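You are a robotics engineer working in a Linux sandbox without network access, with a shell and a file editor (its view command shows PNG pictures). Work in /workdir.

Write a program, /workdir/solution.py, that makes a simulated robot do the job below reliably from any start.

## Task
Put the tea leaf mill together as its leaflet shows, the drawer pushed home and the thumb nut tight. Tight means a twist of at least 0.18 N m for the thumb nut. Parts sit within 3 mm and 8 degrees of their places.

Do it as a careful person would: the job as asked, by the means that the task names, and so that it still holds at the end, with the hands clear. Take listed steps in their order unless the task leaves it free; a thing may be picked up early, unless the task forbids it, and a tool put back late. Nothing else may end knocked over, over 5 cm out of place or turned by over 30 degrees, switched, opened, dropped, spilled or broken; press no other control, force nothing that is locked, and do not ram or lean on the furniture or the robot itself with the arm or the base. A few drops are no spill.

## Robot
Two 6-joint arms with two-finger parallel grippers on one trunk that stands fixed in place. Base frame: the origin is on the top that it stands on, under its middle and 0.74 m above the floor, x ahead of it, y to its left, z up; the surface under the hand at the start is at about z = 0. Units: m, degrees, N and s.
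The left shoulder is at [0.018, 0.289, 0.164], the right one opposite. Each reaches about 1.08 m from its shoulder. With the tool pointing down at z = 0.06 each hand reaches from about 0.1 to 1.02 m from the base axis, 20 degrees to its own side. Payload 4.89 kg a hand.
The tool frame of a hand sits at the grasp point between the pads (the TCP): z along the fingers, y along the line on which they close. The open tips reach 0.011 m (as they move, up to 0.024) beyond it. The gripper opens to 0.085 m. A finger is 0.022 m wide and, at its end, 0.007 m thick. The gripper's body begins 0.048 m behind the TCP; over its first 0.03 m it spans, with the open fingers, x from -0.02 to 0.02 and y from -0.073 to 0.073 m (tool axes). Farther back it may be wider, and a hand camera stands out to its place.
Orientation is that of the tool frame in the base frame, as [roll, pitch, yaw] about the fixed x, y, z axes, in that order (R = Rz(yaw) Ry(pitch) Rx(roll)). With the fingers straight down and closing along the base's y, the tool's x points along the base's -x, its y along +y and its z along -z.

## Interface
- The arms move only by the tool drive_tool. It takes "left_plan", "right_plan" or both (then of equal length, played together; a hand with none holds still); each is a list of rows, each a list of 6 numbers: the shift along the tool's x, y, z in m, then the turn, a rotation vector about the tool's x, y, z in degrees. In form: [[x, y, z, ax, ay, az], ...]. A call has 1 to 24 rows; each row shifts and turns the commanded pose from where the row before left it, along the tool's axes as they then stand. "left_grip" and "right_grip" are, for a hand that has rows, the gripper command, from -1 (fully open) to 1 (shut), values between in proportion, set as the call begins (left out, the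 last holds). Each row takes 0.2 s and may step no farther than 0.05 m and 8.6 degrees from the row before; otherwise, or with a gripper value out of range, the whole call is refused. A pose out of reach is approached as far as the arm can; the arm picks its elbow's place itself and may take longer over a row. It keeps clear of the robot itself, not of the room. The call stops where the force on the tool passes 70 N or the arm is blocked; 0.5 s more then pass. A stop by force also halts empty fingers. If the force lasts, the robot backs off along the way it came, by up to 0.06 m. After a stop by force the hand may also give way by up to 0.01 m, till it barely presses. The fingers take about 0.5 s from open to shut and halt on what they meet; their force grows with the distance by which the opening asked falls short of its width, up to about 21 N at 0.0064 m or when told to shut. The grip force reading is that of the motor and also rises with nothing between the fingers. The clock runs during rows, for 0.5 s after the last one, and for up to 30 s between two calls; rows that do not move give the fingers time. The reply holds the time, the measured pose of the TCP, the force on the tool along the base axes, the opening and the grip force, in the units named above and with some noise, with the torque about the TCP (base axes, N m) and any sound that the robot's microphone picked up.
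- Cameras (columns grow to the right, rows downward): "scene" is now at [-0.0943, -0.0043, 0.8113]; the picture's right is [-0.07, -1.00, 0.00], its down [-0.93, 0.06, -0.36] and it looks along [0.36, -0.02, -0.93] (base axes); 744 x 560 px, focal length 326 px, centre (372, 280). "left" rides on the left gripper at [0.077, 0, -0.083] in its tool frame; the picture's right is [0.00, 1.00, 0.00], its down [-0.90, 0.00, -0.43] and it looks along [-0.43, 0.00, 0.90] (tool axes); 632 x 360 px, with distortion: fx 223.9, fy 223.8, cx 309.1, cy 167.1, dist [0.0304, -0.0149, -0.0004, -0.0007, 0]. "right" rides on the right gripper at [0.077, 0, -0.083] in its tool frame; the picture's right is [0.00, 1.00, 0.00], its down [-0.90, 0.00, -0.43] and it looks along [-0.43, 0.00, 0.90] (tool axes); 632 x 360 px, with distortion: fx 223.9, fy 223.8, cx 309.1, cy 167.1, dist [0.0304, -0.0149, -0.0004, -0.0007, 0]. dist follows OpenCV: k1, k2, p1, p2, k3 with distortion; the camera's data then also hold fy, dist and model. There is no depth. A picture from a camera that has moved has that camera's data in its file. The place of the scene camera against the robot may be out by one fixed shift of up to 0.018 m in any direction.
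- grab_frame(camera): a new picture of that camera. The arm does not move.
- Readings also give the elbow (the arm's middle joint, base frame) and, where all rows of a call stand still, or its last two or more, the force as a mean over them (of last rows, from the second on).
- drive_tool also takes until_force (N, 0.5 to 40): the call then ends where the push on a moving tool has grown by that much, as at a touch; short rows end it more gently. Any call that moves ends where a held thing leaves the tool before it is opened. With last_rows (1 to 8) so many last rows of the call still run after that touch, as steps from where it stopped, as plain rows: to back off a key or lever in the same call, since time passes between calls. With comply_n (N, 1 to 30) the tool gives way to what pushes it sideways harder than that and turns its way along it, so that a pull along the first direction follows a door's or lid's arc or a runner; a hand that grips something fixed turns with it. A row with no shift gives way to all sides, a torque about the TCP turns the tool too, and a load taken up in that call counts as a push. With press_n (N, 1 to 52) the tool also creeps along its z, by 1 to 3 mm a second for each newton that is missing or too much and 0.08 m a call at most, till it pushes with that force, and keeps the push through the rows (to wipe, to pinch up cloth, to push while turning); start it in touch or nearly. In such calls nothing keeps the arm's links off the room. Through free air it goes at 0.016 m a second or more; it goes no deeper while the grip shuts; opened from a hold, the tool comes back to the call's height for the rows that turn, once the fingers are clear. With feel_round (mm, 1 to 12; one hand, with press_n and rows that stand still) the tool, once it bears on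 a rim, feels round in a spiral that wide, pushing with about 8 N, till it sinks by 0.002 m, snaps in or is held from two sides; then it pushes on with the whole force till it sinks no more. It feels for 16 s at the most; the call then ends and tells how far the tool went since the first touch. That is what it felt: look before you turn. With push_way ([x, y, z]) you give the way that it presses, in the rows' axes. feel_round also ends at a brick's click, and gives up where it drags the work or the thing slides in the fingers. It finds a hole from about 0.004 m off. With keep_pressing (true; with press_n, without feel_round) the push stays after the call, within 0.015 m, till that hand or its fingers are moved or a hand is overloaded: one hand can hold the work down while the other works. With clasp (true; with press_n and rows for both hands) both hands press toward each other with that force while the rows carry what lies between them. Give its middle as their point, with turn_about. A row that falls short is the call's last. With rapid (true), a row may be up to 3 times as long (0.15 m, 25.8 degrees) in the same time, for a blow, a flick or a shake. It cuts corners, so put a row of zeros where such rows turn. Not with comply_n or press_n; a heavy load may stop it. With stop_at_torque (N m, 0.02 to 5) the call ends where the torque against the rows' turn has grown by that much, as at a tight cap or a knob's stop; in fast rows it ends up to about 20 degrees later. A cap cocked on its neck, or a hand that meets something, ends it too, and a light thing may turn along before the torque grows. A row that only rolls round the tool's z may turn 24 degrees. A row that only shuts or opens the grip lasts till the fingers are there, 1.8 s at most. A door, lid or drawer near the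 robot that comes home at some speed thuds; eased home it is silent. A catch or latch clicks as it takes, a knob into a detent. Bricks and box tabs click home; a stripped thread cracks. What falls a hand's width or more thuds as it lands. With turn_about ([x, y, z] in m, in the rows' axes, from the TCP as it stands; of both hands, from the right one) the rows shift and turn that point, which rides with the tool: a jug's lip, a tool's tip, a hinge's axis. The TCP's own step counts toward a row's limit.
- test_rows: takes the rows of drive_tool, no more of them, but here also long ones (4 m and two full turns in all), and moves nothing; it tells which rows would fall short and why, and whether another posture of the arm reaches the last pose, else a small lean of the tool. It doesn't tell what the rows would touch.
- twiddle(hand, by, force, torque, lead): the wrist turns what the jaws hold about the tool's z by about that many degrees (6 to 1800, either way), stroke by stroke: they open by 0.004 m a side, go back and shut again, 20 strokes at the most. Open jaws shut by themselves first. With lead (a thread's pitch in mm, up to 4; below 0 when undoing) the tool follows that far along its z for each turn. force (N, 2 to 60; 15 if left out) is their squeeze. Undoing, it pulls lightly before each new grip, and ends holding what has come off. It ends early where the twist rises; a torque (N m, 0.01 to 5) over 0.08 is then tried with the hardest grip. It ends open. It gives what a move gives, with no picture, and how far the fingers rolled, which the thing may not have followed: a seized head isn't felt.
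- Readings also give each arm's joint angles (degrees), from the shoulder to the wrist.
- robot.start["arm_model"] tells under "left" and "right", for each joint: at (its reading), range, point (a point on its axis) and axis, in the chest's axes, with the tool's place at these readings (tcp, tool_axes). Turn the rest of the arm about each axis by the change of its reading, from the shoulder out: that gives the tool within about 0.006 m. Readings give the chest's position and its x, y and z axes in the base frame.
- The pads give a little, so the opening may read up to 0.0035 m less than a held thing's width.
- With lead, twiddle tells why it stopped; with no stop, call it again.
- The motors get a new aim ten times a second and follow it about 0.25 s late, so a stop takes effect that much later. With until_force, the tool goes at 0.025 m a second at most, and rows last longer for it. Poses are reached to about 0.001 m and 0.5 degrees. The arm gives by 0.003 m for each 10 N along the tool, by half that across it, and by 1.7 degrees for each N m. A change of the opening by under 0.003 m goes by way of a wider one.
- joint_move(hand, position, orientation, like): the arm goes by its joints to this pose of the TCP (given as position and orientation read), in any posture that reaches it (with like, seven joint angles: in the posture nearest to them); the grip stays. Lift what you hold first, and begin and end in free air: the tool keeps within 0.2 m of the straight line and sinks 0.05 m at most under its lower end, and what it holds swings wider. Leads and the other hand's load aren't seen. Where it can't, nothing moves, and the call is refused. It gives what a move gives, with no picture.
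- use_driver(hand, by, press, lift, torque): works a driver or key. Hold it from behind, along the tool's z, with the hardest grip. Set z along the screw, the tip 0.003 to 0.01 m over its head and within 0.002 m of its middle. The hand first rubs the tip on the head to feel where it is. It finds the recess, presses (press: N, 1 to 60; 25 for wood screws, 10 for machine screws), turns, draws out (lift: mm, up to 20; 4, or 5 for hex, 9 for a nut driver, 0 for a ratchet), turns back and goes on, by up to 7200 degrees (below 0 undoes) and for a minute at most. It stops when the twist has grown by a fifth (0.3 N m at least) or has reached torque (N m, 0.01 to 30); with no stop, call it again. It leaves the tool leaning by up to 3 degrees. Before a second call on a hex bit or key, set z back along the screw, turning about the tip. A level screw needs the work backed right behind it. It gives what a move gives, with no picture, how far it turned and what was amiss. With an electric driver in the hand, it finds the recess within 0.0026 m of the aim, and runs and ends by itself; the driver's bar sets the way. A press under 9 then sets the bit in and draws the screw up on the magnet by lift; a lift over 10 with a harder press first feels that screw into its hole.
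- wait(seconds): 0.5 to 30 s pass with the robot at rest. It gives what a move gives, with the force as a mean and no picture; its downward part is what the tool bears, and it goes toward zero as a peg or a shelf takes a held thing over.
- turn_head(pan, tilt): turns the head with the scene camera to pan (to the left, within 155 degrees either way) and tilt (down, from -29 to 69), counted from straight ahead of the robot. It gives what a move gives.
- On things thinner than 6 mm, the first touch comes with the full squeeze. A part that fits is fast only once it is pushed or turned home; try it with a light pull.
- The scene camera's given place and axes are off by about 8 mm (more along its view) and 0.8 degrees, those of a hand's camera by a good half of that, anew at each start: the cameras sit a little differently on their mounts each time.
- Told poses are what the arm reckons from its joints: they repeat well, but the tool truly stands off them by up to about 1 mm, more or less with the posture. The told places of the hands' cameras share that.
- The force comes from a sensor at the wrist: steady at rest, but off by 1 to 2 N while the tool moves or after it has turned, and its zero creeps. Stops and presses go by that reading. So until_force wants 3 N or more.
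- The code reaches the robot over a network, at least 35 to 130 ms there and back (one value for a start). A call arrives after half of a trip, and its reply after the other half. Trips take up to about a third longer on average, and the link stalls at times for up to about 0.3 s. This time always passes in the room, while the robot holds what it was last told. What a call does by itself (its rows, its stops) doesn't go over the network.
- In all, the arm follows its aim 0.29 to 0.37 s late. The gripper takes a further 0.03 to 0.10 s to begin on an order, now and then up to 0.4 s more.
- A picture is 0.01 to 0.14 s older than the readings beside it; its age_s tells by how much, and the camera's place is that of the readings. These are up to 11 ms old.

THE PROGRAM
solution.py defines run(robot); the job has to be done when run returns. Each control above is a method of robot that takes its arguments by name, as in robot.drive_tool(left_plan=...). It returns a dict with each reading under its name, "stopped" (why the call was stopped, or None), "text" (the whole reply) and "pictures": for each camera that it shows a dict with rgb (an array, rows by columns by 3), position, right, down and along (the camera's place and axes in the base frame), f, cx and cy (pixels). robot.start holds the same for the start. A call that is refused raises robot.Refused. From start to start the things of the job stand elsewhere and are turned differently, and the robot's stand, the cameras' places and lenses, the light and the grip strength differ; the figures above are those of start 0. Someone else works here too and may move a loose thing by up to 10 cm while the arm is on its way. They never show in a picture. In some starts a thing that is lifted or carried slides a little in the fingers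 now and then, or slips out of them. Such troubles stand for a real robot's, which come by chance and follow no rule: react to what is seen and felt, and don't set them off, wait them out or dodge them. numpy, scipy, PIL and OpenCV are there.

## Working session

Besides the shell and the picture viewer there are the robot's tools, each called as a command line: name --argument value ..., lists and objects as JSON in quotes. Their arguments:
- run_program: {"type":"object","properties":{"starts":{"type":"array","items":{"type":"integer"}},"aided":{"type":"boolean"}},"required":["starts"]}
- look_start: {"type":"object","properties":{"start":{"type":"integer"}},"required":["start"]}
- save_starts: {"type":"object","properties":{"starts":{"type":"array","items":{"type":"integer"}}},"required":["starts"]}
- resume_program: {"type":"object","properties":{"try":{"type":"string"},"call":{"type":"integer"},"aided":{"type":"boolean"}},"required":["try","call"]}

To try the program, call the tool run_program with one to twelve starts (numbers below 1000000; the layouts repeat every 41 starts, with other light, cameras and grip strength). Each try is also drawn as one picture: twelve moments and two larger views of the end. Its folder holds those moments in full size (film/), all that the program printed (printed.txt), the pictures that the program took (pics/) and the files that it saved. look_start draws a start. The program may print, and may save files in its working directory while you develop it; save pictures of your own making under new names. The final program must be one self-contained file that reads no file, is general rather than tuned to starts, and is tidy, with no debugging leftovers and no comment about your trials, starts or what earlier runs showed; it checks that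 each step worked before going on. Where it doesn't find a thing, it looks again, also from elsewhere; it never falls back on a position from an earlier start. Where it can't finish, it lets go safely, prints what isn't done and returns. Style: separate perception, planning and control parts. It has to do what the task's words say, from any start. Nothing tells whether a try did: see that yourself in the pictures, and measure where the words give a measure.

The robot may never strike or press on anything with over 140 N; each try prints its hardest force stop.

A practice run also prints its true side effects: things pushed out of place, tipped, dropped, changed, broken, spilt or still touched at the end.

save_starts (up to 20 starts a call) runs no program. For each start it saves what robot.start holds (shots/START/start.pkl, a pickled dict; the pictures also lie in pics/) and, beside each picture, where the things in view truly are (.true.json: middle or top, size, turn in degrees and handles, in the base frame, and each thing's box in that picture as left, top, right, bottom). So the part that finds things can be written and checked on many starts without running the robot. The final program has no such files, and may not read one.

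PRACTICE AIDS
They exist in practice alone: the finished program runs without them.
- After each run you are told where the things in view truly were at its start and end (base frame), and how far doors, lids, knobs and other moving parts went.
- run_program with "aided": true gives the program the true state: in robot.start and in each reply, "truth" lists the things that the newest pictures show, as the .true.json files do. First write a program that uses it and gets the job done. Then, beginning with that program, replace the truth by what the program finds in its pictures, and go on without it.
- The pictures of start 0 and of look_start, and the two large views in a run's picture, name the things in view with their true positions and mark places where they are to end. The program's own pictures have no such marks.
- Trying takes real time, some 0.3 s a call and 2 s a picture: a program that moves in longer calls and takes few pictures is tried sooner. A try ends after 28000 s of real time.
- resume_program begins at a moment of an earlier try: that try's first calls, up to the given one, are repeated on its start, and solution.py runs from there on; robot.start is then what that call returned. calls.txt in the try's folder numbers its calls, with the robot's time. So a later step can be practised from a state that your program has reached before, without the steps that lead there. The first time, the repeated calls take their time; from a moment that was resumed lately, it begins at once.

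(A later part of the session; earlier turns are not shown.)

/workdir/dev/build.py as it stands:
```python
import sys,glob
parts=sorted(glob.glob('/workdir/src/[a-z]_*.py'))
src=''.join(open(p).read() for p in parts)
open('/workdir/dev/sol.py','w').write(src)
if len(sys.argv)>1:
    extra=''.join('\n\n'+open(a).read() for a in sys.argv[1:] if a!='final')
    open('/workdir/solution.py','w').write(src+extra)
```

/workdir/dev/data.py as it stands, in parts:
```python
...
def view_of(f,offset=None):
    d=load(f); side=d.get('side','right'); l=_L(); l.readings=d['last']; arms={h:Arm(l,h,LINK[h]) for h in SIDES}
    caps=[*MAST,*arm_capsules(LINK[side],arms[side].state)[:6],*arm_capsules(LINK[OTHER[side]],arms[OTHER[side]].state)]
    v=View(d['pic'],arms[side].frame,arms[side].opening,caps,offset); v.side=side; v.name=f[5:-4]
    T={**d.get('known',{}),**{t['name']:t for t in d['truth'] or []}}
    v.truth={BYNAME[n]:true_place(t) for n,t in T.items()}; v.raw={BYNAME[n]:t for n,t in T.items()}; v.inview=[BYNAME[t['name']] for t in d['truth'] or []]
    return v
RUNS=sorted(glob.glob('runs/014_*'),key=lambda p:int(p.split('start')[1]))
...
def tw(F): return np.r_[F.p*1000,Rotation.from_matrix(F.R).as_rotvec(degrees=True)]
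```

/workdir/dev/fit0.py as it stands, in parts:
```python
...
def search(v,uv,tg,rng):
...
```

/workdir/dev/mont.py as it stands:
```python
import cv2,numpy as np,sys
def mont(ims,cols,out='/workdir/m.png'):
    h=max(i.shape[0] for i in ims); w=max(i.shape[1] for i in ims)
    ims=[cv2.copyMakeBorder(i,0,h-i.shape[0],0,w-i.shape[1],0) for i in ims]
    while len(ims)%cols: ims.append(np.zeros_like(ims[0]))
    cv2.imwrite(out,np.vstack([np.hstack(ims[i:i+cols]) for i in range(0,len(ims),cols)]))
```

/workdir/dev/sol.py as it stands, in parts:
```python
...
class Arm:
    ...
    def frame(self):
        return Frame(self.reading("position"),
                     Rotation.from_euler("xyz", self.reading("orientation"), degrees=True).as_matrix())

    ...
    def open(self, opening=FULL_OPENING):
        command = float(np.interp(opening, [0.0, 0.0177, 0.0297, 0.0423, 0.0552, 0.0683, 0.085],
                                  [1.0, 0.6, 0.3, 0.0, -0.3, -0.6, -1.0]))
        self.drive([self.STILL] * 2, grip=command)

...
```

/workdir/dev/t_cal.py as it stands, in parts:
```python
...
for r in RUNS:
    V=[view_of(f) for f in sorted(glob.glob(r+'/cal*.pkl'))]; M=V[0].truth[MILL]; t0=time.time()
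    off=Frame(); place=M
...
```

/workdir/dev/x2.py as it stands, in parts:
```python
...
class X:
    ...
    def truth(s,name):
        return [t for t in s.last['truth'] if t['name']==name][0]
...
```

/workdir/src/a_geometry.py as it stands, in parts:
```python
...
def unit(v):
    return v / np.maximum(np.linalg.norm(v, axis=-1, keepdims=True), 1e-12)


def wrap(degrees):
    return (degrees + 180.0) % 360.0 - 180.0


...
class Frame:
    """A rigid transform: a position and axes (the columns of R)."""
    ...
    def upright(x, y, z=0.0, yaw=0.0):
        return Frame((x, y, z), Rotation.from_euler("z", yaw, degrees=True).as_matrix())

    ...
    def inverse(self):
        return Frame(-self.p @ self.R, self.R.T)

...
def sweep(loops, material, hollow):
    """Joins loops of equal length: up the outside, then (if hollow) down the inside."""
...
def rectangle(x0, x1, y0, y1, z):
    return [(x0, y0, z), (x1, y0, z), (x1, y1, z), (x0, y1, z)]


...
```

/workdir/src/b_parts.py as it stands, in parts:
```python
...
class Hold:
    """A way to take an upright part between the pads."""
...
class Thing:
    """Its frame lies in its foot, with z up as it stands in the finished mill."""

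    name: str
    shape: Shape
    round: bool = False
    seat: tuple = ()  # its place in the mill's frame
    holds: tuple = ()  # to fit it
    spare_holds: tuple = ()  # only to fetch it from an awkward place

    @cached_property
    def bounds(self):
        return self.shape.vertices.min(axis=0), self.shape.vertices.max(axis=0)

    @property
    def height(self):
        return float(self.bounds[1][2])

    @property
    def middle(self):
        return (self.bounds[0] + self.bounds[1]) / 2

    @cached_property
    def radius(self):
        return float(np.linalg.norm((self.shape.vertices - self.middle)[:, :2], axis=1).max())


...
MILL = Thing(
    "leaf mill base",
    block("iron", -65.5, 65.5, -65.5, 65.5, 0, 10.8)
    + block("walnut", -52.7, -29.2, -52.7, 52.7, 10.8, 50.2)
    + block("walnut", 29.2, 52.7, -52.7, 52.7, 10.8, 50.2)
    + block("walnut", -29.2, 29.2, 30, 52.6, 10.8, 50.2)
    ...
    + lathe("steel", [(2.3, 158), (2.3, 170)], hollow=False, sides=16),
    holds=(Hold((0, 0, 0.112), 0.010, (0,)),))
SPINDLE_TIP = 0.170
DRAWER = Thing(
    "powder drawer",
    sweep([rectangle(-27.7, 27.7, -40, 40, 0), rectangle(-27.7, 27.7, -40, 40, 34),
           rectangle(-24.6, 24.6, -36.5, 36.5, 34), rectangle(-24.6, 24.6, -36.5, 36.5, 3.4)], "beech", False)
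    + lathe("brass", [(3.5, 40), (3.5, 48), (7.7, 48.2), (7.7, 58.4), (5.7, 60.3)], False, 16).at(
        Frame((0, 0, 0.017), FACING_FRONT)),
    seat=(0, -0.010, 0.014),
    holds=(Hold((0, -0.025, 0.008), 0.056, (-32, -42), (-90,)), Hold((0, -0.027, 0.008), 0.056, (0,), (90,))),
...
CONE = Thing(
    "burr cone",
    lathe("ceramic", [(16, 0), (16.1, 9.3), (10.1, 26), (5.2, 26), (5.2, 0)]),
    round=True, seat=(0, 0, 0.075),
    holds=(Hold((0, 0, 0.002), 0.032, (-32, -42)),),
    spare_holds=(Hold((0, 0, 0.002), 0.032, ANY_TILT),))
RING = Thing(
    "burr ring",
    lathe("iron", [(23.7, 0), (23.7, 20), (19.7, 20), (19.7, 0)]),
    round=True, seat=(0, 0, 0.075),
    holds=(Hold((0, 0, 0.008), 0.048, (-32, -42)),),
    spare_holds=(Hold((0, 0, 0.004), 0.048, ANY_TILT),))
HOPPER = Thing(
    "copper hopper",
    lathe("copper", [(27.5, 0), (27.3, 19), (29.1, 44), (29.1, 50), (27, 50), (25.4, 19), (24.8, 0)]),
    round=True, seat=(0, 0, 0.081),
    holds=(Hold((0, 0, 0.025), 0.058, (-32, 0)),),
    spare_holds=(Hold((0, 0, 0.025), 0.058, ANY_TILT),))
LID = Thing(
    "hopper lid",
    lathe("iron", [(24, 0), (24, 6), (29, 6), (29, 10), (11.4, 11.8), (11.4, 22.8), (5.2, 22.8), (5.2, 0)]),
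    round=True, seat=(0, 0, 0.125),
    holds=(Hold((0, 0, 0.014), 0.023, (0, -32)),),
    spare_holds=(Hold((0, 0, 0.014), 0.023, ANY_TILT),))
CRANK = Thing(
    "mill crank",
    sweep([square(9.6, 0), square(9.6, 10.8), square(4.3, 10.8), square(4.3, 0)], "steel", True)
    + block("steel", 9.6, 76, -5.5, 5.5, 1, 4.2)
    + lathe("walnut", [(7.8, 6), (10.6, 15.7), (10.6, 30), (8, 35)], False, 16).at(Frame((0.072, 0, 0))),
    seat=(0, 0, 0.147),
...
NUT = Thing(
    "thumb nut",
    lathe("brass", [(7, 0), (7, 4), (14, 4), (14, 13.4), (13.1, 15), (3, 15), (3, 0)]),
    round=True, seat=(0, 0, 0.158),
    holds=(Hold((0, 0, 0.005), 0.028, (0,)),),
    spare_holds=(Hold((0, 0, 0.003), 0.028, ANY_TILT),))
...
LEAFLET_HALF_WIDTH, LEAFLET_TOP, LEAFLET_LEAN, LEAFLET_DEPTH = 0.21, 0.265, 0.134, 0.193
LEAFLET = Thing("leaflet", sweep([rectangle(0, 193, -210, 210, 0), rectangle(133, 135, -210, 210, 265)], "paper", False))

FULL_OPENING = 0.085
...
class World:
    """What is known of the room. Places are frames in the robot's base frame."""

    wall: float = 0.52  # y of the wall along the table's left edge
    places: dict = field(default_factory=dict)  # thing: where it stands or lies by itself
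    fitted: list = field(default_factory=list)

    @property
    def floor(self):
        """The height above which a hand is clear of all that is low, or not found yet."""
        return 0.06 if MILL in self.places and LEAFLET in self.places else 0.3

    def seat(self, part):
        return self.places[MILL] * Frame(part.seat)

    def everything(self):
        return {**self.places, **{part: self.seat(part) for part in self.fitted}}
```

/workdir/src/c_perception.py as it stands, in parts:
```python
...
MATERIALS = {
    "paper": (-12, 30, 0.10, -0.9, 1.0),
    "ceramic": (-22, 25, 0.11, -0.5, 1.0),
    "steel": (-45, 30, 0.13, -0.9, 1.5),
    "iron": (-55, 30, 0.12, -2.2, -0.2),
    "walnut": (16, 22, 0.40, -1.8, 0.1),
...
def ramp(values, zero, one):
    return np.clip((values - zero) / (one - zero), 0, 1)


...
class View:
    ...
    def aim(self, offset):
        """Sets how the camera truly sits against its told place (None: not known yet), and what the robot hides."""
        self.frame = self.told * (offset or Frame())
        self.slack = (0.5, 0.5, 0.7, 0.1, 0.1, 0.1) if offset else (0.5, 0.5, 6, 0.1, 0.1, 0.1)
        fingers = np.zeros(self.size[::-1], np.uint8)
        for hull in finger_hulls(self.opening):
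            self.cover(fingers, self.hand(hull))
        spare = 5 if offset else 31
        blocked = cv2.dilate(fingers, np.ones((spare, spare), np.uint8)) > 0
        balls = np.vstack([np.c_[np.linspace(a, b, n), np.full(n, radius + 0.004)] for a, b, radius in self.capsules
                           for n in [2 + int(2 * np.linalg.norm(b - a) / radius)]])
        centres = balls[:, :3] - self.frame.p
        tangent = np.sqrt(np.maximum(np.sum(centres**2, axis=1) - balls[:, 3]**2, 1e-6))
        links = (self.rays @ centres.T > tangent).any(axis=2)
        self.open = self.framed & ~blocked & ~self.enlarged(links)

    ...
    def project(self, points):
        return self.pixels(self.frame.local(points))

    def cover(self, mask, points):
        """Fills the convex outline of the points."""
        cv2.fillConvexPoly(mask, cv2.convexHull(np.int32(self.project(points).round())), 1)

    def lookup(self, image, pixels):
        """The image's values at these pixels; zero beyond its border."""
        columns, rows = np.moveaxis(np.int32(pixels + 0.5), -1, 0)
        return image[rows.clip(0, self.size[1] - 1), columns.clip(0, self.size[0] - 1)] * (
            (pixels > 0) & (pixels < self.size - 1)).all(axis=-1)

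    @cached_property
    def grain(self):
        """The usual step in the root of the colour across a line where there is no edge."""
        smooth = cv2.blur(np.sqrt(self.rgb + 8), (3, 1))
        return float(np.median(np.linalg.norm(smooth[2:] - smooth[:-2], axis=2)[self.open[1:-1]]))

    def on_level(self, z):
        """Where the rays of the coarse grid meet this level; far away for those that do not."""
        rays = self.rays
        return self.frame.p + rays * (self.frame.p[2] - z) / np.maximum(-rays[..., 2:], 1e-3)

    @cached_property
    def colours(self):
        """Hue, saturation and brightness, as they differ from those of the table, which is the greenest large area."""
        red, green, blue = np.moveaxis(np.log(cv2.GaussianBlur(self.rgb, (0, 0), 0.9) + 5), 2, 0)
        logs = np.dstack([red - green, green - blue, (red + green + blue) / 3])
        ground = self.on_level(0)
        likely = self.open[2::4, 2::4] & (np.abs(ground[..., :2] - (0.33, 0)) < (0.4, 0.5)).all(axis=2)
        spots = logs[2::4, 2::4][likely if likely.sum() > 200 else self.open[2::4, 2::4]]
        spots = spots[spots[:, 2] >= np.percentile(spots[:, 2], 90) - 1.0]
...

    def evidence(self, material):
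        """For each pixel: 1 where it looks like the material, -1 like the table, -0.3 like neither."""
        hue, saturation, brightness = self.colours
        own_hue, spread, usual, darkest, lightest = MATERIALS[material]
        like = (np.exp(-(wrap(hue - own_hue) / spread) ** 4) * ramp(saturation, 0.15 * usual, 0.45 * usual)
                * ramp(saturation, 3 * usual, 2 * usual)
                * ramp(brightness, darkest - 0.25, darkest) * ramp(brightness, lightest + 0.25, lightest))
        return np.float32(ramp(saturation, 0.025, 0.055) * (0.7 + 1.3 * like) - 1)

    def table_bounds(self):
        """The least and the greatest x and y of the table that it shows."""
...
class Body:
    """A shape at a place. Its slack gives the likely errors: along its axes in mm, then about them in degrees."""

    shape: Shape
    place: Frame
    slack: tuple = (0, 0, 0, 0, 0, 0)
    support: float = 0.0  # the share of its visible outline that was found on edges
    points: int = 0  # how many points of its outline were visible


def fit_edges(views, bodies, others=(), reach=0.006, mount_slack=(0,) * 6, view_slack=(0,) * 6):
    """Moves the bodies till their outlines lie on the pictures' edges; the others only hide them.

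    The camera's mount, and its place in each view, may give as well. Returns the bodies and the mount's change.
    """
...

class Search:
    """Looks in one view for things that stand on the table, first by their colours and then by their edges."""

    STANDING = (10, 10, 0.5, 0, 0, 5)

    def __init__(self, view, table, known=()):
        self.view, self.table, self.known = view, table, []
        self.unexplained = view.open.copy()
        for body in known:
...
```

```bash
cd /workdir && python3 - <<'EOF'
p='src/b_parts.py'; s=open(p).read()
s=s.replace('''LEAFLET = Thing("leaflet", sweep([rectangle(0, 193, -210, 210, 0), rectangle(133, 135, -210, 210, 265)], "paper", False))
''','''LEAFLET_FACE, LEAFLET_BACK = (sweep([rectangle(x, x + 1, -210, 210, 0), rectangle(134, 135, -210, 210, 265)], "paper", False)
                              for x in (0, 192))
LEAFLET = Thing("leaflet", LEAFLET_FACE + LEAFLET_BACK)
''')
s=s.replace('''    wall: float = 0.52  # y of the wall along the table's left edge
''','''    wall: float = 0.52  # y of the wall along the table's left edge; at the least, just beyond the left arm's foot
    table: np.ndarray = None  # its least and its greatest x and y
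''')
open(p,'w').write(s)

p='src/c_perception.py'; s=open(p).read()
s=s[:s.index('class Search:')]
s=s.replace('''    points: int = 0  # how many points of its outline were visible
''','''    points: int = 0  # how many points of its outline were visible
    colour: float = 0.0  # the mean evidence of the pixels that it covers

    @property
    def quality(self):
        return self.colour * self.support**2 * (self.points >= 15)
''')
s=s.replace('''        self.slack = (0.5, 0.5, 0.7, 0.1, 0.1, 0.1) if offset else (0.5, 0.5, 6, 0.1, 0.1, 0.1)
''','''        self.calibrated = offset is not None
''')
s=s.replace('''    def evidence(self, material):
        """For each pixel: 1 where it looks like the material, -1 like the table, -0.3 like neither."""
        hue, saturation, brightness = self.colours
        own_hue, spread, usual, darkest, lightest = MATERIALS[material]
        like = (np.exp(-(wrap(hue - own_hue) / spread) ** 4) * ramp(saturation, 0.15 * usual, 0.45 * usual)
                * ramp(saturation, 3 * usual, 2 * usual)
                * ramp(brightness, darkest - 0.25, darkest) * ramp(brightness, lightest + 0.25, lightest))
        return np.float32(ramp(saturation, 0.025, 0.055) * (0.7 + 1.3 * like) - 1)
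''','''    @cached_property
    def evidence(self):
        """By material, for each pixel: 1 where it looks like that, -1 like the table, -0.2 like neither."""
        hue, saturation, brightness = map(np.float32, self.colours)
        maps = {}
        for material, (own_hue, spread, usual, darkest, lightest) in MATERIALS.items():
            like = (ramp(np.abs(wrap(hue - own_hue)), 1.3 * spread, 0.6 * spread)
                    * ramp(saturation, 0.15 * usual, 0.45 * usual) * ramp(saturation, 3 * usual, 2 * usual)
                    * ramp(brightness, darkest - 0.25, darkest) * ramp(brightness, lightest + 0.25, lightest))
            maps[material] = ramp(saturation, 0.025, 0.055) * (0.8 + 1.2 * like) - 1
        return maps
''')
s+='''def best_place(score, middle, step, reach, yaws):
    """Searches the table round a point, coarse to fine, for the place and yaw with the highest score."""
    turn = yaws[1] - yaws[0] if len(yaws) > 1 else 0
    for _ in range(4):
        grid = np.arange(-reach, reach + 1) * step
        points = middle + np.array(list(itertools.product(grid, grid, [0.0])))
        scores = np.array([score(points, yaw) for yaw in yaws])
        row, column = np.unravel_index(scores.argmax(), scores.shape)
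        yaw, middle = yaws[row], points[column]
        step, turn, reach = step / 2.2, turn / 2.2, 2
        yaws = np.unique(yaw + turn * np.arange(-2, 3))
    return Frame.upright(*middle, yaw)


class Search:
    """Looks in one view for things on the table, first by their colours and then by their edges."""

    GOOD = 0.25  # the least quality of a find

    def __init__(self, view, table, known=()):
        self.view, self.table, self.known = view, table, []
        self.unexplained = view.open.copy()
        for body in known:
            self.explain(body)

    def explain(self, body):
        mask = np.zeros(self.unexplained.shape, np.uint8)
        for piece in body.shape.pieces:
            self.view.cover(mask, body.place(piece))
        self.unexplained &= cv2.dilate(mask, np.ones((3, 3), np.uint8)) == 0
        self.known.append(body)

    def cover_sum(self, shape, turn, points, images):
        """For the turned shape at each of the points: the images (by material) summed over it, and its area."""
        samples, areas, materials = shape.samples
        sight = self.view.frame.p - points.mean(axis=0) - turn(samples)
        weights = np.maximum(np.sum(areas @ turn.R.T * sight, axis=1), 0) / np.linalg.norm(sight, axis=1) ** 3
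        total = np.zeros(len(points))
        for material in np.unique(materials):
            own = (weights > 0) & (materials == material)
            pixels = self.view.project(points[:, None] + turn(samples[own]))
            total += (self.view.lookup(images[material], pixels) * self.view.lookup(self.unexplained, pixels)) @ weights[own]
        return total, weights.sum()

    def colour(self, shape, place):
        """The mean evidence for a shape at a place, and the share of it that can be seen."""
        turn, point = Frame(R=place.R), place.p[None]
        total, area = self.cover_sum(shape, turn, point, self.view.evidence)
        seen, _ = self.cover_sum(shape, turn, point, dict.fromkeys(MATERIALS, self.unexplained))
        return total[0] / area, seen[0] / area

    def seeds(self, thing, near, count=3):
        """Where the thing's colours gather most."""
        view, ground = self.view, self.view.on_level(thing.middle[2])
        allowed = ((ground[..., :2] > self.table[0]) & (ground[..., :2] < self.table[1])).all(axis=2)
        if near is not None:
            allowed &= np.linalg.norm((ground - near.p)[..., :2], axis=2) < 0.13 + thing.radius
        like = np.max([view.evidence[material] for material in np.unique(thing.shape.materials)], axis=0)
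        like = cv2.resize(np.maximum(like, 0) * self.unexplained, allowed.shape[::-1], interpolation=cv2.INTER_AREA)
        heat = cv2.GaussianBlur(like * allowed, (0, 0), 0.12 * thing.radius * view.focal[0] / view.frame.p[2]) * allowed
        for _ in range(count):
            if heat.max() < 0.05:
                return
            seed = ground[np.unravel_index(heat.argmax(), heat.shape)] * (1, 1, 0)
            heat *= np.linalg.norm((ground - seed)[..., :2], axis=2) > 2 * thing.radius
            yield seed

    def refine(self, shape, place, reach):
        """The body that the edges show near this place."""
        along_view = 0.7 if self.view.calibrated else 6
        (body,), _ = fit_edges([self.view], [Body(shape, place, (10, 10, 0.3, 0, 0, 5))], self.known, reach,
                               view_slack=(0.5, 0.5, along_view, 0.1, 0.1, 0.1))
        body.colour, _ = self.colour(shape, body.place)
        return body

    def find(self, thing, shape, near=None):
        """The best body for the thing, anywhere or within a shove of the place near; None where it is not seen."""
        centre = Frame(-thing.middle * (1, 1, 0))
        found = []
        for seed in self.seeds(thing, near):
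            place = centre if thing.round else None
            place = best_place(
                lambda points, yaw: self.cover_sum(shape, Frame.upright(0, 0, 0, yaw) * centre, points, self.view.evidence)[0],
                seed, thing.radius / 4, 4, [0.0] if thing.round else np.arange(0, 360 / thing.likeness, 15.0)) * centre
            if self.colour(shape, place)[0] > 0.15:
                body = self.refine(shape, place, 0.003 + thing.radius / 12)
                turns = [body.place * Frame.upright(0, 0, 0, yaw) for yaw in np.arange(0, 360, 360 / thing.likeness)]
                if thing is MILL and near is not None:
                    place = min(turns, key=lambda turned: abs(wrap(turned.yaw - near.yaw)))
                else:
                    place = max(turns, key=lambda turned: self.colour(shape, turned)[0])
                found.append(self.refine(shape, place, 0.003))
        return max((body for body in found if body.quality > self.GOOD), key=lambda body: body.quality, default=None)


def find_leaflet(views):
    """It stands beyond the parts and faces the robot. Returns its body, or None."""
    searches = [Search(view, None) for view in views]
    place = best_place(lambda points, yaw: sum(
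        search.cover_sum(LEAFLET_FACE, Frame.upright(0, 0, 0, yaw), points, search.view.evidence)[0] for search in searches),
        np.array([0.5, 0, 0]), 0.03, 10, np.arange(-32.0, 33, 8))
    (body,), _ = fit_edges(views, [Body(LEAFLET_FACE, place, (15, 15, 0, 0, 0, 3))], reach=0.015,
                           view_slack=(3, 3, 4, 0.4, 0.4, 0.4))
    colours, shares = np.sum([search.colour(LEAFLET_FACE, body.place) for search in searches], axis=0)
    body.colour = colours / max(shares, 0.2)
    return body


def slot_signs(view, mill):
    """For each quarter turn of the mill: how well the view shows its front, and how unlike its sides the middle is."""
    hue, saturation, brightness = view.colours
    images = saturation * np.cos(np.radians(hue)), saturation * np.sin(np.radians(hue)), brightness
    signs = np.zeros((4, 2))
    for quarter in range(4):
        place = mill * Frame.upright(0, 0, 0, 90 * quarter)
        sight = view.frame.p - place((0, -0.054, 0.04))
        pixels = view.project(place([[[(x, y, z) for x in xs for z in np.linspace(*zs, 5)]
                                      for xs in (np.linspace(-0.02, 0.02, 6), (-0.046, -0.042, -0.038, 0.038, 0.042, 0.046))]
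                                     for y, zs in ((-0.0527, (0.02, 0.04)), (-0.0553, (0.058, 0.067)))]))
        facing = -unit(sight) @ place.R[:, 1]
        if facing > 0.2 and view.lookup(view.open, pixels).all():
            means = np.stack([view.lookup(image, pixels).mean(axis=2) for image in images], axis=-1)
            signs[quarter] = facing / np.linalg.norm(sight), np.linalg.norm(means[:, 0] - means[:, 1], axis=1).sum()
    return signs
'''
s=s.replace("            place = centre if thing.round else None\n","")
open(p,'w').write(s)
p='src/b_parts.py'; s=open(p).read()
s=s.replace('''    round: bool = False
''','''    round: bool = False
    likeness: int = 1  # how many times in a turn it looks much the same
''')
s=s.replace('''    holds=(Hold((0, 0, 0.112)''','''    likeness=4, holds=(Hold((0, 0, 0.112)''')
s=s.replace('''    seat=(0, -0.010, 0.014),''','''    likeness=2, seat=(0, -0.010, 0.014),''')
open(p,'w').write(s)
EOF
cat > dev/t_find.py <<'EOF'
from data import *
import time,sys
ORDER=(MILL,DRAWER,HOPPER,LID,RING,CRANK,CONE,NUT)
for r in RUNS[int(sys.argv[1])::2]:
    s=int(r.split('start')[1])
    V=[view_of(f) for f in sorted(glob.glob(r+'/survey*.pkl'))]
    Bd=np.array([v.table_bounds() for v in V]); table=np.array([Bd[:,0].min(0),Bd[:,1].max(0)]); t0=time.time()
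    lf=find_leaflet(V); print(r,'leaflet',tw(V[0].truth[LEAFLET].inverse()*lf.place)[[0,1,5]].round(1),'c%.2f s%.2f n%d %.1fs'%(lf.colour,lf.support,lf.points,time.time()-t0))
    for v in V+[view_of(f) for f in sorted(glob.glob(r+'/cal*.pkl'))]:
        t0=time.time(); S=Search(v,table,[Body(LEAFLET.shape,lf.place)]); out=[]
        for t in ORDER:
            b=S.find(t,t.shape); txt=t.name.split()[-1]
            if b:
                e=np.linalg.norm((b.place.p-v.truth[t].p)[:2])*1000; y=wrap(b.place.yaw-v.truth[t].yaw) if t is not MILL else wrap(4*(b.place.yaw-v.truth[t].yaw))/4
                txt+=' %s%.0f q%.2f%s'%('' if e<20 else 'XXX',e,b.quality,'' if t.round or abs(y)<3 else ' YYY%.0f'%y); S.explain(b)
                if t is MILL: sg=slot_signs(v,b.place*Frame.upright(0,0,0,90*round(wrap(v.truth[t].yaw-b.place.yaw)/90)))
            else: txt+=' -- vis%.1f'%S.colour(t.shape,v.truth[t])[1]
            out.append(txt)
        print('  ',v.name.split('/')[1][-5:],'%.1fs'%(time.time()-t0),' | '.join(out),' '.join('%d:%.1f/%.2f'%(k,*x) for k,x in enumerate(sg) if x[0]))
EOF
python3 dev/build.py; export OMP_NUM_THREADS=1; python3 dev/t_find.py 0 > /tmp/a.txt 2>&1 & python3 dev/t_find.py 1 > /tmp/b.txt 2>&1; wait; cat /tmp/a.txt /tmp/b.txt
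```

```text
runs/014_start1 leaflet [10.3  1.4 -2. ] c0.89 s0.76 n265 0.5s
   _left 1.6s base 7 q0.44 | drawer 7 q0.50 | hopper 8 q0.33 | lid 7 q0.38 | ring 7 q0.34 | crank 15 q0.69 | cone 6 q0.54 | nut 17 q0.89 0:0.9/0.83
   right 1.3s base 4 q0.57 | drawer 7 q0.77 | hopper 8 q0.67 | lid 7 q0.59 | ring 10 q0.54 | crank 4 q0.78 | cone 13 q0.77 | nut 4 q0.98 
   cal0 1.2s base 4 q0.56 | drawer 4 q0.78 | hopper -- vis0.0 | lid 4 q0.43 | ring 6 q0.57 | crank -- vis0.2 | cone 11 q0.71 | nut 4 q0.91 
   cal1 0.9s base 6 q0.55 | drawer 6 q0.60 | hopper -- vis0.0 | lid 7 q0.67 | ring 9 q0.47 | crank -- vis0.0 | cone -- vis0.0 | nut -- vis0.0 
   cal2 1.0s base 5 q0.53 | drawer -- vis0.0 | hopper -- vis0.0 | lid -- vis0.0 | ring -- vis0.0 | crank -- vis0.3 | cone -- vis0.0 | nut 4 q0.91 
   cal3 1.9s base 5 q0.53 | drawer 10 q0.52 | hopper 9 q0.40 | lid 6 q0.44 | ring 8 q0.31 | crank 3 q0.66 | cone 18 q0.74 | nut 3 q0.89 1:0.9/0.08
runs/014_start3 leaflet [ 43.5 181.8 -29.9] c0.45 s0.26 n195 0.4s
   _left 1.9s base 5 q0.60 | drawer 9 q0.69 | hopper 4 q0.74 | lid 6 q0.91 | ring 5 q0.59 | crank 7 q0.74 | cone 6 q0.47 | nut 5 q0.97 1:0.8/0.08
   right 1.5s base 7 q0.56 | drawer 13 q0.56 | hopper 5 q0.66 | lid 7 q0.88 | ring 7 q0.45 | crank -- vis1.0 | cone -- vis1.0 | nut 7 q0.87 0:0.5/0.58
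   cal0 1.8s base 4 q0.54 | drawer 8 q0.26 | hopper 6 q0.57 | lid -- vis0.3 | ring 3 q0.44 | crank 5 q0.54 | cone 4 q0.92 | nut 5 q0.85 
   cal1 1.6s base 4 q0.56 | drawer -- vis0.0 | hopper -- vis0.0 | lid 3 q0.87 | ring 5 q0.50 | crank -- vis1.0 | cone -- vis0.4 | nut -- vis0.1 
   cal2 1.7s base 2 q0.58 | drawer -- vis0.0 | hopper 3 q0.59 | lid 4 q0.78 | ring -- vis0.0 | crank -- vis1.0 | cone -- vis0.0 | nut 3 q0.37 
   cal3 2.5s base 4 q0.51 | drawer 10 q0.54 | hopper 5 q0.72 | lid 6 q0.71 | ring 4 q0.56 | crank -- vis1.0 | cone -- vis1.0 | nut 6 q0.86 2:0.8/0.08
runs/014_start5 leaflet [0.2 3.5 0.5] c0.84 s0.82 n320 0.5s
   _left 1.7s base 4 q0.41 | drawer 1 q0.37 | hopper 4 q0.48 | lid 5 q0.52 | ring 4 q0.28 | crank 3 q0.76 | cone 3 q0.58 | nut 6 q0.90 0:0.8/1.09
   right 1.8s base 8 q0.50 | drawer 9 q0.39 | hopper 10 q0.30 | lid 7 q0.84 | ring 11 q0.43 | crank 9 q0.72 | cone 10 q0.83 | nut 8 q1.00 
   cal0 1.1s base 6 q0.54 | drawer 7 q0.49 | hopper 8 q0.69 | lid 8 q0.71 | ring 9 q0.65 | crank -- vis0.0 | cone -- vis0.0 | nut -- vis0.0 
   cal1 1.1s base 6 q0.57 | drawer 8 q0.59 | hopper 6 q0.75 | lid -- vis0.0 | ring 9 q0.40 | crank -- vis0.3 | cone -- vis0.1 | nut -- vis0.0 
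   cal2 1.5s base 5 q0.52 | drawer -- vis0.0 | hopper 5 q0.70 | lid 7 q0.72 | ring -- vis0.0 | crank 4 q0.27 | cone -- vis0.0 | nut -- vis0.0 
   cal3 2.8s base 7 q0.41 | drawer 7 q0.59 | hopper 10 q0.50 | lid 7 q0.89 | ring 8 q0.44 | crank 8 q0.65 | cone 9 q0.63 | nut 9 q0.83 1:1.0/0.05
runs/014_start9 leaflet [-11.3 107.4 -23.5] c0.58 s0.22 n303 0.6s
   _left 2.1s base 6 q0.54 | drawer 10 q0.55 | hopper 3 q0.44 | lid 3 q0.83 | ring 7 q0.39 | crank 4 q0.67 | cone 7 q0.79 | nut 7 q0.83 
   right 1.5s base 8 q0.51 | drawer 9 q0.65 | hopper 5 q0.37 | lid 5 q0.95 | ring 9 q0.53 | crank 10 q0.50 YYY-3 | cone -- vis0.2 | nut 4 q0.74 1:0.9/0.06
   cal0 1.4s base 3 q0.57 | drawer 4 q0.29 | hopper 4 q0.45 | lid -- vis0.0 | ring 4 q0.35 | crank 3 q0.67 | cone 5 q0.81 | nut 4 q0.65 
   cal1 1.1s base 3 q0.60 | drawer 4 q0.59 | hopper -- vis0.0 | lid -- vis0.0 | ring 4 q0.32 | crank 4 q0.69 | cone -- vis1.0 | nut -- vis0.0 
   cal2 1.0s base 3 q0.57 | drawer -- vis0.0 | hopper -- vis0.0 | lid -- vis0.0 | ring 5 q0.27 | crank -- vis1.0 | cone -- vis1.0 | nut -- vis0.0 
   cal3 1.6s base 5 q0.42 | drawer 3 q0.47 | hopper 3 q0.50 | lid 5 q0.64 | ring 5 q0.32 | crank 4 q0.78 | cone -- vis1.0 | nut -- vis0.0 0:1.0/0.95
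runs/014_start12 leaflet [ 2.4 -1.4  1.9] c0.87 s0.83 n179 0.4s
   _left 1.7s base 0 q0.52 | drawer 2 q0.59 | hopper 4 q0.67 | lid 1 q0.76 | ring 2 q0.63 | crank -- vis1.0 | cone -- vis1.0 | nut 5 q0.79 0:0.4/0.26 3:0.4/0.07
   right 2.0s base 4 q0.57 | drawer 1 q0.74 | hopper 7 q0.64 | lid 6 q0.89 | ring 1 q0.36 | crank 7 q0.86 | cone 3 q0.72 | nut 8 q0.92 1:0.5/0.08
   cal0 2.3s base 5 q0.63 | drawer 3 q0.75 | hopper 13 q0.55 | lid 8 q0.72 | ring 2 q0.50 | crank 10 q0.56 | cone 3 q0.82 | nut -- vis0.0 
   cal1 1.2s base 4 q0.59 | drawer 4 q0.49 | hopper -- vis0.0 | lid -- vis0.0 | ring 7 q0.53 | crank -- vis0.0 | cone 8 q0.64 | nut -- vis0.0 
   cal2 0.7s base 5 q0.59 | drawer -- vis0.2 | hopper -- vis0.0 | lid 8 q0.84 | ring -- vis0.0 | crank 7 q0.53 | cone -- vis0.0 | nut -- vis0.0 
   cal3 1.8s base 7 q0.33 | drawer -- vis0.0 | hopper -- vis0.2 | lid 10 q0.74 | ring 4 q0.32 | crank 12 q0.54 | cone 2 q0.43 | nut -- vis0.0 
runs/014_start18 leaflet [ 26.7 192.8 -26.8] c0.48 s0.25 n208 0.5s
   _left 2.2s base 3 q0.51 | drawer 7 q0.34 | hopper 3 q0.62 | lid 2 q0.79 | ring 4 q0.42 | crank 3 q0.78 | cone 3 q0.41 | nut 3 q0.98 2:0.6/0.11
   right 2.0s base 6 q0.41 | drawer 9 q0.57 | hopper 6 q0.55 | lid 8 q0.77 | ring 9 q0.50 | crank 6 q0.69 | cone -- vis1.0 | nut 6 q1.00 1:0.7/0.08
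   cal0 2.3s base 3 q0.58 | drawer 5 q0.75 | hopper 3 q0.59 | lid 4 q0.68 | ring -- vis0.0 | crank -- vis0.2 | cone 6 q0.78 | nut 2 q0.80 
   cal1 1.6s base 2 q0.55 | drawer 3 q0.67 | hopper -- vis0.0 | lid -- vis0.2 | ring -- vis0.5 | crank -- vis0.1 | cone -- vis1.0 | nut -- vis0.0 
   cal2 1.5s base 2 q0.54 | drawer -- vis0.0 | hopper -- vis0.0 | lid -- vis0.1 | ring -- vis0.8 | crank -- vis0.0 | cone -- vis0.0 | nut -- vis0.0 
   cal3 1.8s base 4 q0.35 | drawer 6 q0.55 | hopper 2 q0.36 | lid -- vis0.0 | ring 5 q0.28 | crank 5 q0.54 | cone -- vis1.0 | nut 4 q0.73 3:0.7/0.07
runs/014_start2 leaflet [-2.8 99.9 -0.5] c0.76 s0.69 n130 0.4s
   _left 1.5s base 4 q0.52 | drawer 1 q0.56 | hopper 7 q0.57 | lid 7 q0.66 | ring 2 q0.71 | crank 5 q0.78 | cone 4 q0.47 | nut 7 q0.98 3:0.5/0.11
   right 1.4s base 5 q0.49 | drawer 6 q0.52 | hopper -- vis1.0 | lid 7 q0.82 | ring 7 q0.45 | crank 5 q0.55 | cone 9 q0.75 | nut 8 q0.68 1:0.7/0.06
   cal0 1.5s base 6 q0.49 | drawer 2 q0.45 | hopper 9 q0.35 | lid -- vis0.0 | ring 5 q0.68 | crank 5 q0.68 | cone -- vis1.0 | nut 8 q0.88 
   cal1 1.6s base 7 q0.46 | drawer -- vis0.2 | hopper -- vis0.0 | lid -- vis0.0 | ring 11 q0.51 | crank -- vis1.0 | cone -- vis1.0 | nut -- vis0.0 
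   cal2 1.4s base 4 q0.57 | drawer -- vis0.0 | hopper 8 q0.41 | lid -- vis0.0 | ring -- vis0.0 | crank 7 q0.81 | cone -- vis0.0 | nut 8 q0.89 
   cal3 1.8s base 7 q0.38 | drawer -- vis0.0 | hopper -- vis1.0 | lid -- vis0.0 | ring 3 q0.42 | crank -- vis0.0 | cone -- vis1.0 | nut 8 q0.88 0:0.9/0.69
runs/014_start4 leaflet [ 5.4 -0.8 -1.6] c0.89 s0.94 n177 0.5s
   _left 1.3s base 5 q0.34 | drawer 3 q0.68 | hopper 5 q0.82 | lid 4 q0.72 | ring 4 q0.39 | crank 5 q0.59 | cone 5 q0.83 | nut 4 q0.84 
   right 1.7s base 2 q0.34 | drawer 2 q0.59 | hopper 0 q0.28 | lid 1 q0.76 | ring 3 q0.41 | crank 2 q0.67 | cone 5 q0.84 | nut 3 q0.81 
   cal0 1.3s base 3 q0.49 | drawer -- vis0.3 | hopper 4 q0.37 | lid -- vis0.0 | ring 3 q0.52 | crank -- vis0.0 | cone -- vis0.0 | nut 4 q0.95 
   cal1 1.4s base 2 q0.48 | drawer 2 q0.49 | hopper -- vis0.0 | lid -- vis0.0 | ring 3 q0.47 | crank -- vis0.0 | cone -- vis0.0 | nut -- vis0.0 
   cal2 1.7s base 4 q0.53 | drawer 3 q0.50 | hopper -- vis0.6 | lid 4 q0.78 | ring -- vis0.5 | crank -- vis0.0 | cone -- vis0.0 | nut 4 q0.84 
   cal3 1.8s base 3 q0.41 | drawer -- vis0.0 | hopper -- vis0.3 | lid -- vis0.0 | ring 2 q0.52 | crank -- vis0.0 | cone -- vis0.0 | nut 4 q0.92 3:1.1/0.05
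runs/014_start7 leaflet [ 2.  -4.5  0.6] c0.87 s0.66 n256 0.6s
   _left 1.9s base 6 q0.47 | drawer 6 q0.31 | hopper 10 q0.75 | lid 8 q0.61 | ring 8 q0.29 | crank 6 q0.64 | cone 7 q0.71 | nut 9 q0.83 3:0.7/0.10
   right 1.7s base 5 q0.54 | drawer 6 q0.64 | hopper 6 q0.60 | lid 4 q0.82 | ring 8 q0.61 | crank 5 q0.78 | cone 7 q0.86 | nut 5 q0.59 2:0.5/0.07
   cal0 2.0s base 3 q0.59 | drawer 3 q0.30 | hopper 4 q0.59 | lid 3 q0.79 | ring 6 q0.52 | crank 8 q0.37 YYY3 | cone 4 q0.82 | nut 5 q0.69 
   cal1 1.0s base 3 q0.59 | drawer -- vis0.5 | hopper -- vis0.0 | lid -- vis0.0 | ring 5 q0.31 | crank -- vis0.0 | cone 4 q0.73 | nut -- vis0.0 
   cal2 0.5s base 2 q0.57 | drawer -- vis0.0 | hopper -- vis0.1 | lid 4 q0.40 | ring -- vis0.0 | crank 4 q0.30 | cone -- vis0.0 | nut -- vis0.0 
   cal3 1.8s base 4 q0.42 | drawer 3 q0.50 | hopper XXX640 q0.28 | lid 5 q0.73 | ring 5 q0.48 | crank 6 q0.64 | cone 3 q0.70 | nut 9 q0.69 
runs/014_start10 leaflet [-5.2  2.7  0.3] c0.90 s0.85 n322 0.5s
   _left 1.7s base 8 q0.48 | drawer 7 q0.52 | hopper 6 q0.68 | lid 6 q0.69 | ring 7 q0.32 | crank 8 q0.49 | cone 7 q0.81 | nut 7 q0.87 1:0.4/0.14 2:0.6/0.20
   right 1.3s base 10 q0.48 | drawer 12 q0.50 | hopper 6 q0.61 | lid 6 q0.90 | ring 11 q0.46 | crank -- vis0.4 | cone 11 q0.81 | nut 10 q0.80 0:0.6/0.43
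   cal0 1.5s base 5 q0.53 | drawer 5 q0.58 | hopper 2 q0.52 | lid 2 q0.76 | ring 7 q0.55 | crank 4 q0.48 | cone 7 q0.59 | nut 6 q0.92 
   cal1 1.1s base 3 q0.56 | drawer -- vis0.2 | hopper -- vis0.0 | lid -- vis0.0 | ring 4 q0.46 | crank -- vis0.0 | cone 3 q0.85 | nut 4 q0.85 
   cal2 1.5s base 7 q0.56 | drawer 8 q0.57 | hopper -- vis0.2 | lid 9 q0.50 | ring -- vis0.0 | crank -- vis0.0 | cone 9 q0.85 | nut 9 q0.91 
   cal3 1.8s base 8 q0.51 | drawer 9 q0.40 | hopper 4 q0.52 | lid 2 q0.80 | ring 10 q0.45 | crank -- vis0.0 | cone 10 q0.50 | nut 8 q0.73 3:0.9/0.09
runs/014_start16 leaflet [ 0.3  3.3 -0. ] c0.89 s0.80 n181 0.5s
   _left 1.4s base 8 q0.43 | drawer 10 q0.78 | hopper 13 q0.74 | lid 13 q0.81 | ring 8 q0.44 | crank 9 q0.83 | cone -- vis1.0 | nut 10 q0.99 1:0.8/0.07
   right 1.2s base 5 q0.48 | drawer 10 q0.52 | hopper 12 q0.54 | lid 7 q0.88 | ring 9 q0.66 | crank 9 q0.61 | cone 11 q0.77 | nut 8 q0.76 
   cal0 1.4s base 4 q0.33 | drawer -- vis0.0 | hopper 10 q0.54 | lid 9 q0.62 | ring 13 q0.38 | crank 11 q0.54 | cone 14 q1.00 | nut 11 q0.94 
   cal1 2.1s base 5 q0.52 | drawer -- vis1.0 | hopper -- vis0.0 | lid -- vis0.0 | ring 6 q0.52 | crank 1 q0.59 | cone 2 q0.88 | nut 8 q0.93 
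   cal2 1.1s base 5 q0.54 | drawer 16 q0.50 | hopper 4 q0.32 | lid 3 q0.69 | ring 10 q0.39 | crank -- vis0.0 | cone -- vis0.0 | nut 8 q0.85 
   cal3 1.4s base 8 q0.50 | drawer -- vis0.0 | hopper -- vis0.2 | lid 11 q0.76 | ring -- vis0.0 | crank 10 q0.53 | cone 10 q0.73 | nut -- vis0.0 2:1.0/0.04
runs/014_start28 leaflet [ 6.  -4.8  0. ] c0.85 s0.84 n172 0.6s
   _left 1.5s base 10 q0.38 | drawer 11 q0.51 | hopper 10 q0.66 | lid 12 q0.56 | ring 5 q0.49 | crank 7 q0.59 | cone 7 q0.63 | nut 12 q0.90 0:0.6/1.23 3:0.6/0.06
   right 1.4s base 4 q0.53 | drawer 3 q0.55 | hopper 2 q0.63 | lid 3 q0.77 | ring 2 q0.52 | crank 4 q0.81 | cone 3 q0.59 | nut 3 q0.83 
   cal0 2.1s base 3 q0.54 | drawer 1 q0.83 | hopper -- vis0.0 | lid -- vis0.0 | ring 4 q0.52 | crank 1 q0.74 | cone 0 q0.69 | nut 3 q0.95 
   cal1 1.4s base 2 q0.60 | drawer 1 q0.63 | hopper 3 q0.54 | lid 2 q0.65 | ring -- vis0.0 | crank 3 q0.64 | cone -- vis0.0 | nut -- vis0.0 
   cal2 1.9s base 2 q0.58 | drawer -- vis0.0 | hopper 1 q0.39 | lid 2 q0.70 | ring -- vis0.0 | crank -- vis0.4 | cone -- vis0.0 | nut 2 q0.58 
   cal3 2.1s base 2 q0.54 | drawer 1 q0.58 | hopper 1 q0.65 | lid 3 q0.82 | ring 2 q0.42 | crank 2 q0.70 | cone -- vis0.0 | nut 3 q0.91 1:0.9/0.08
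```

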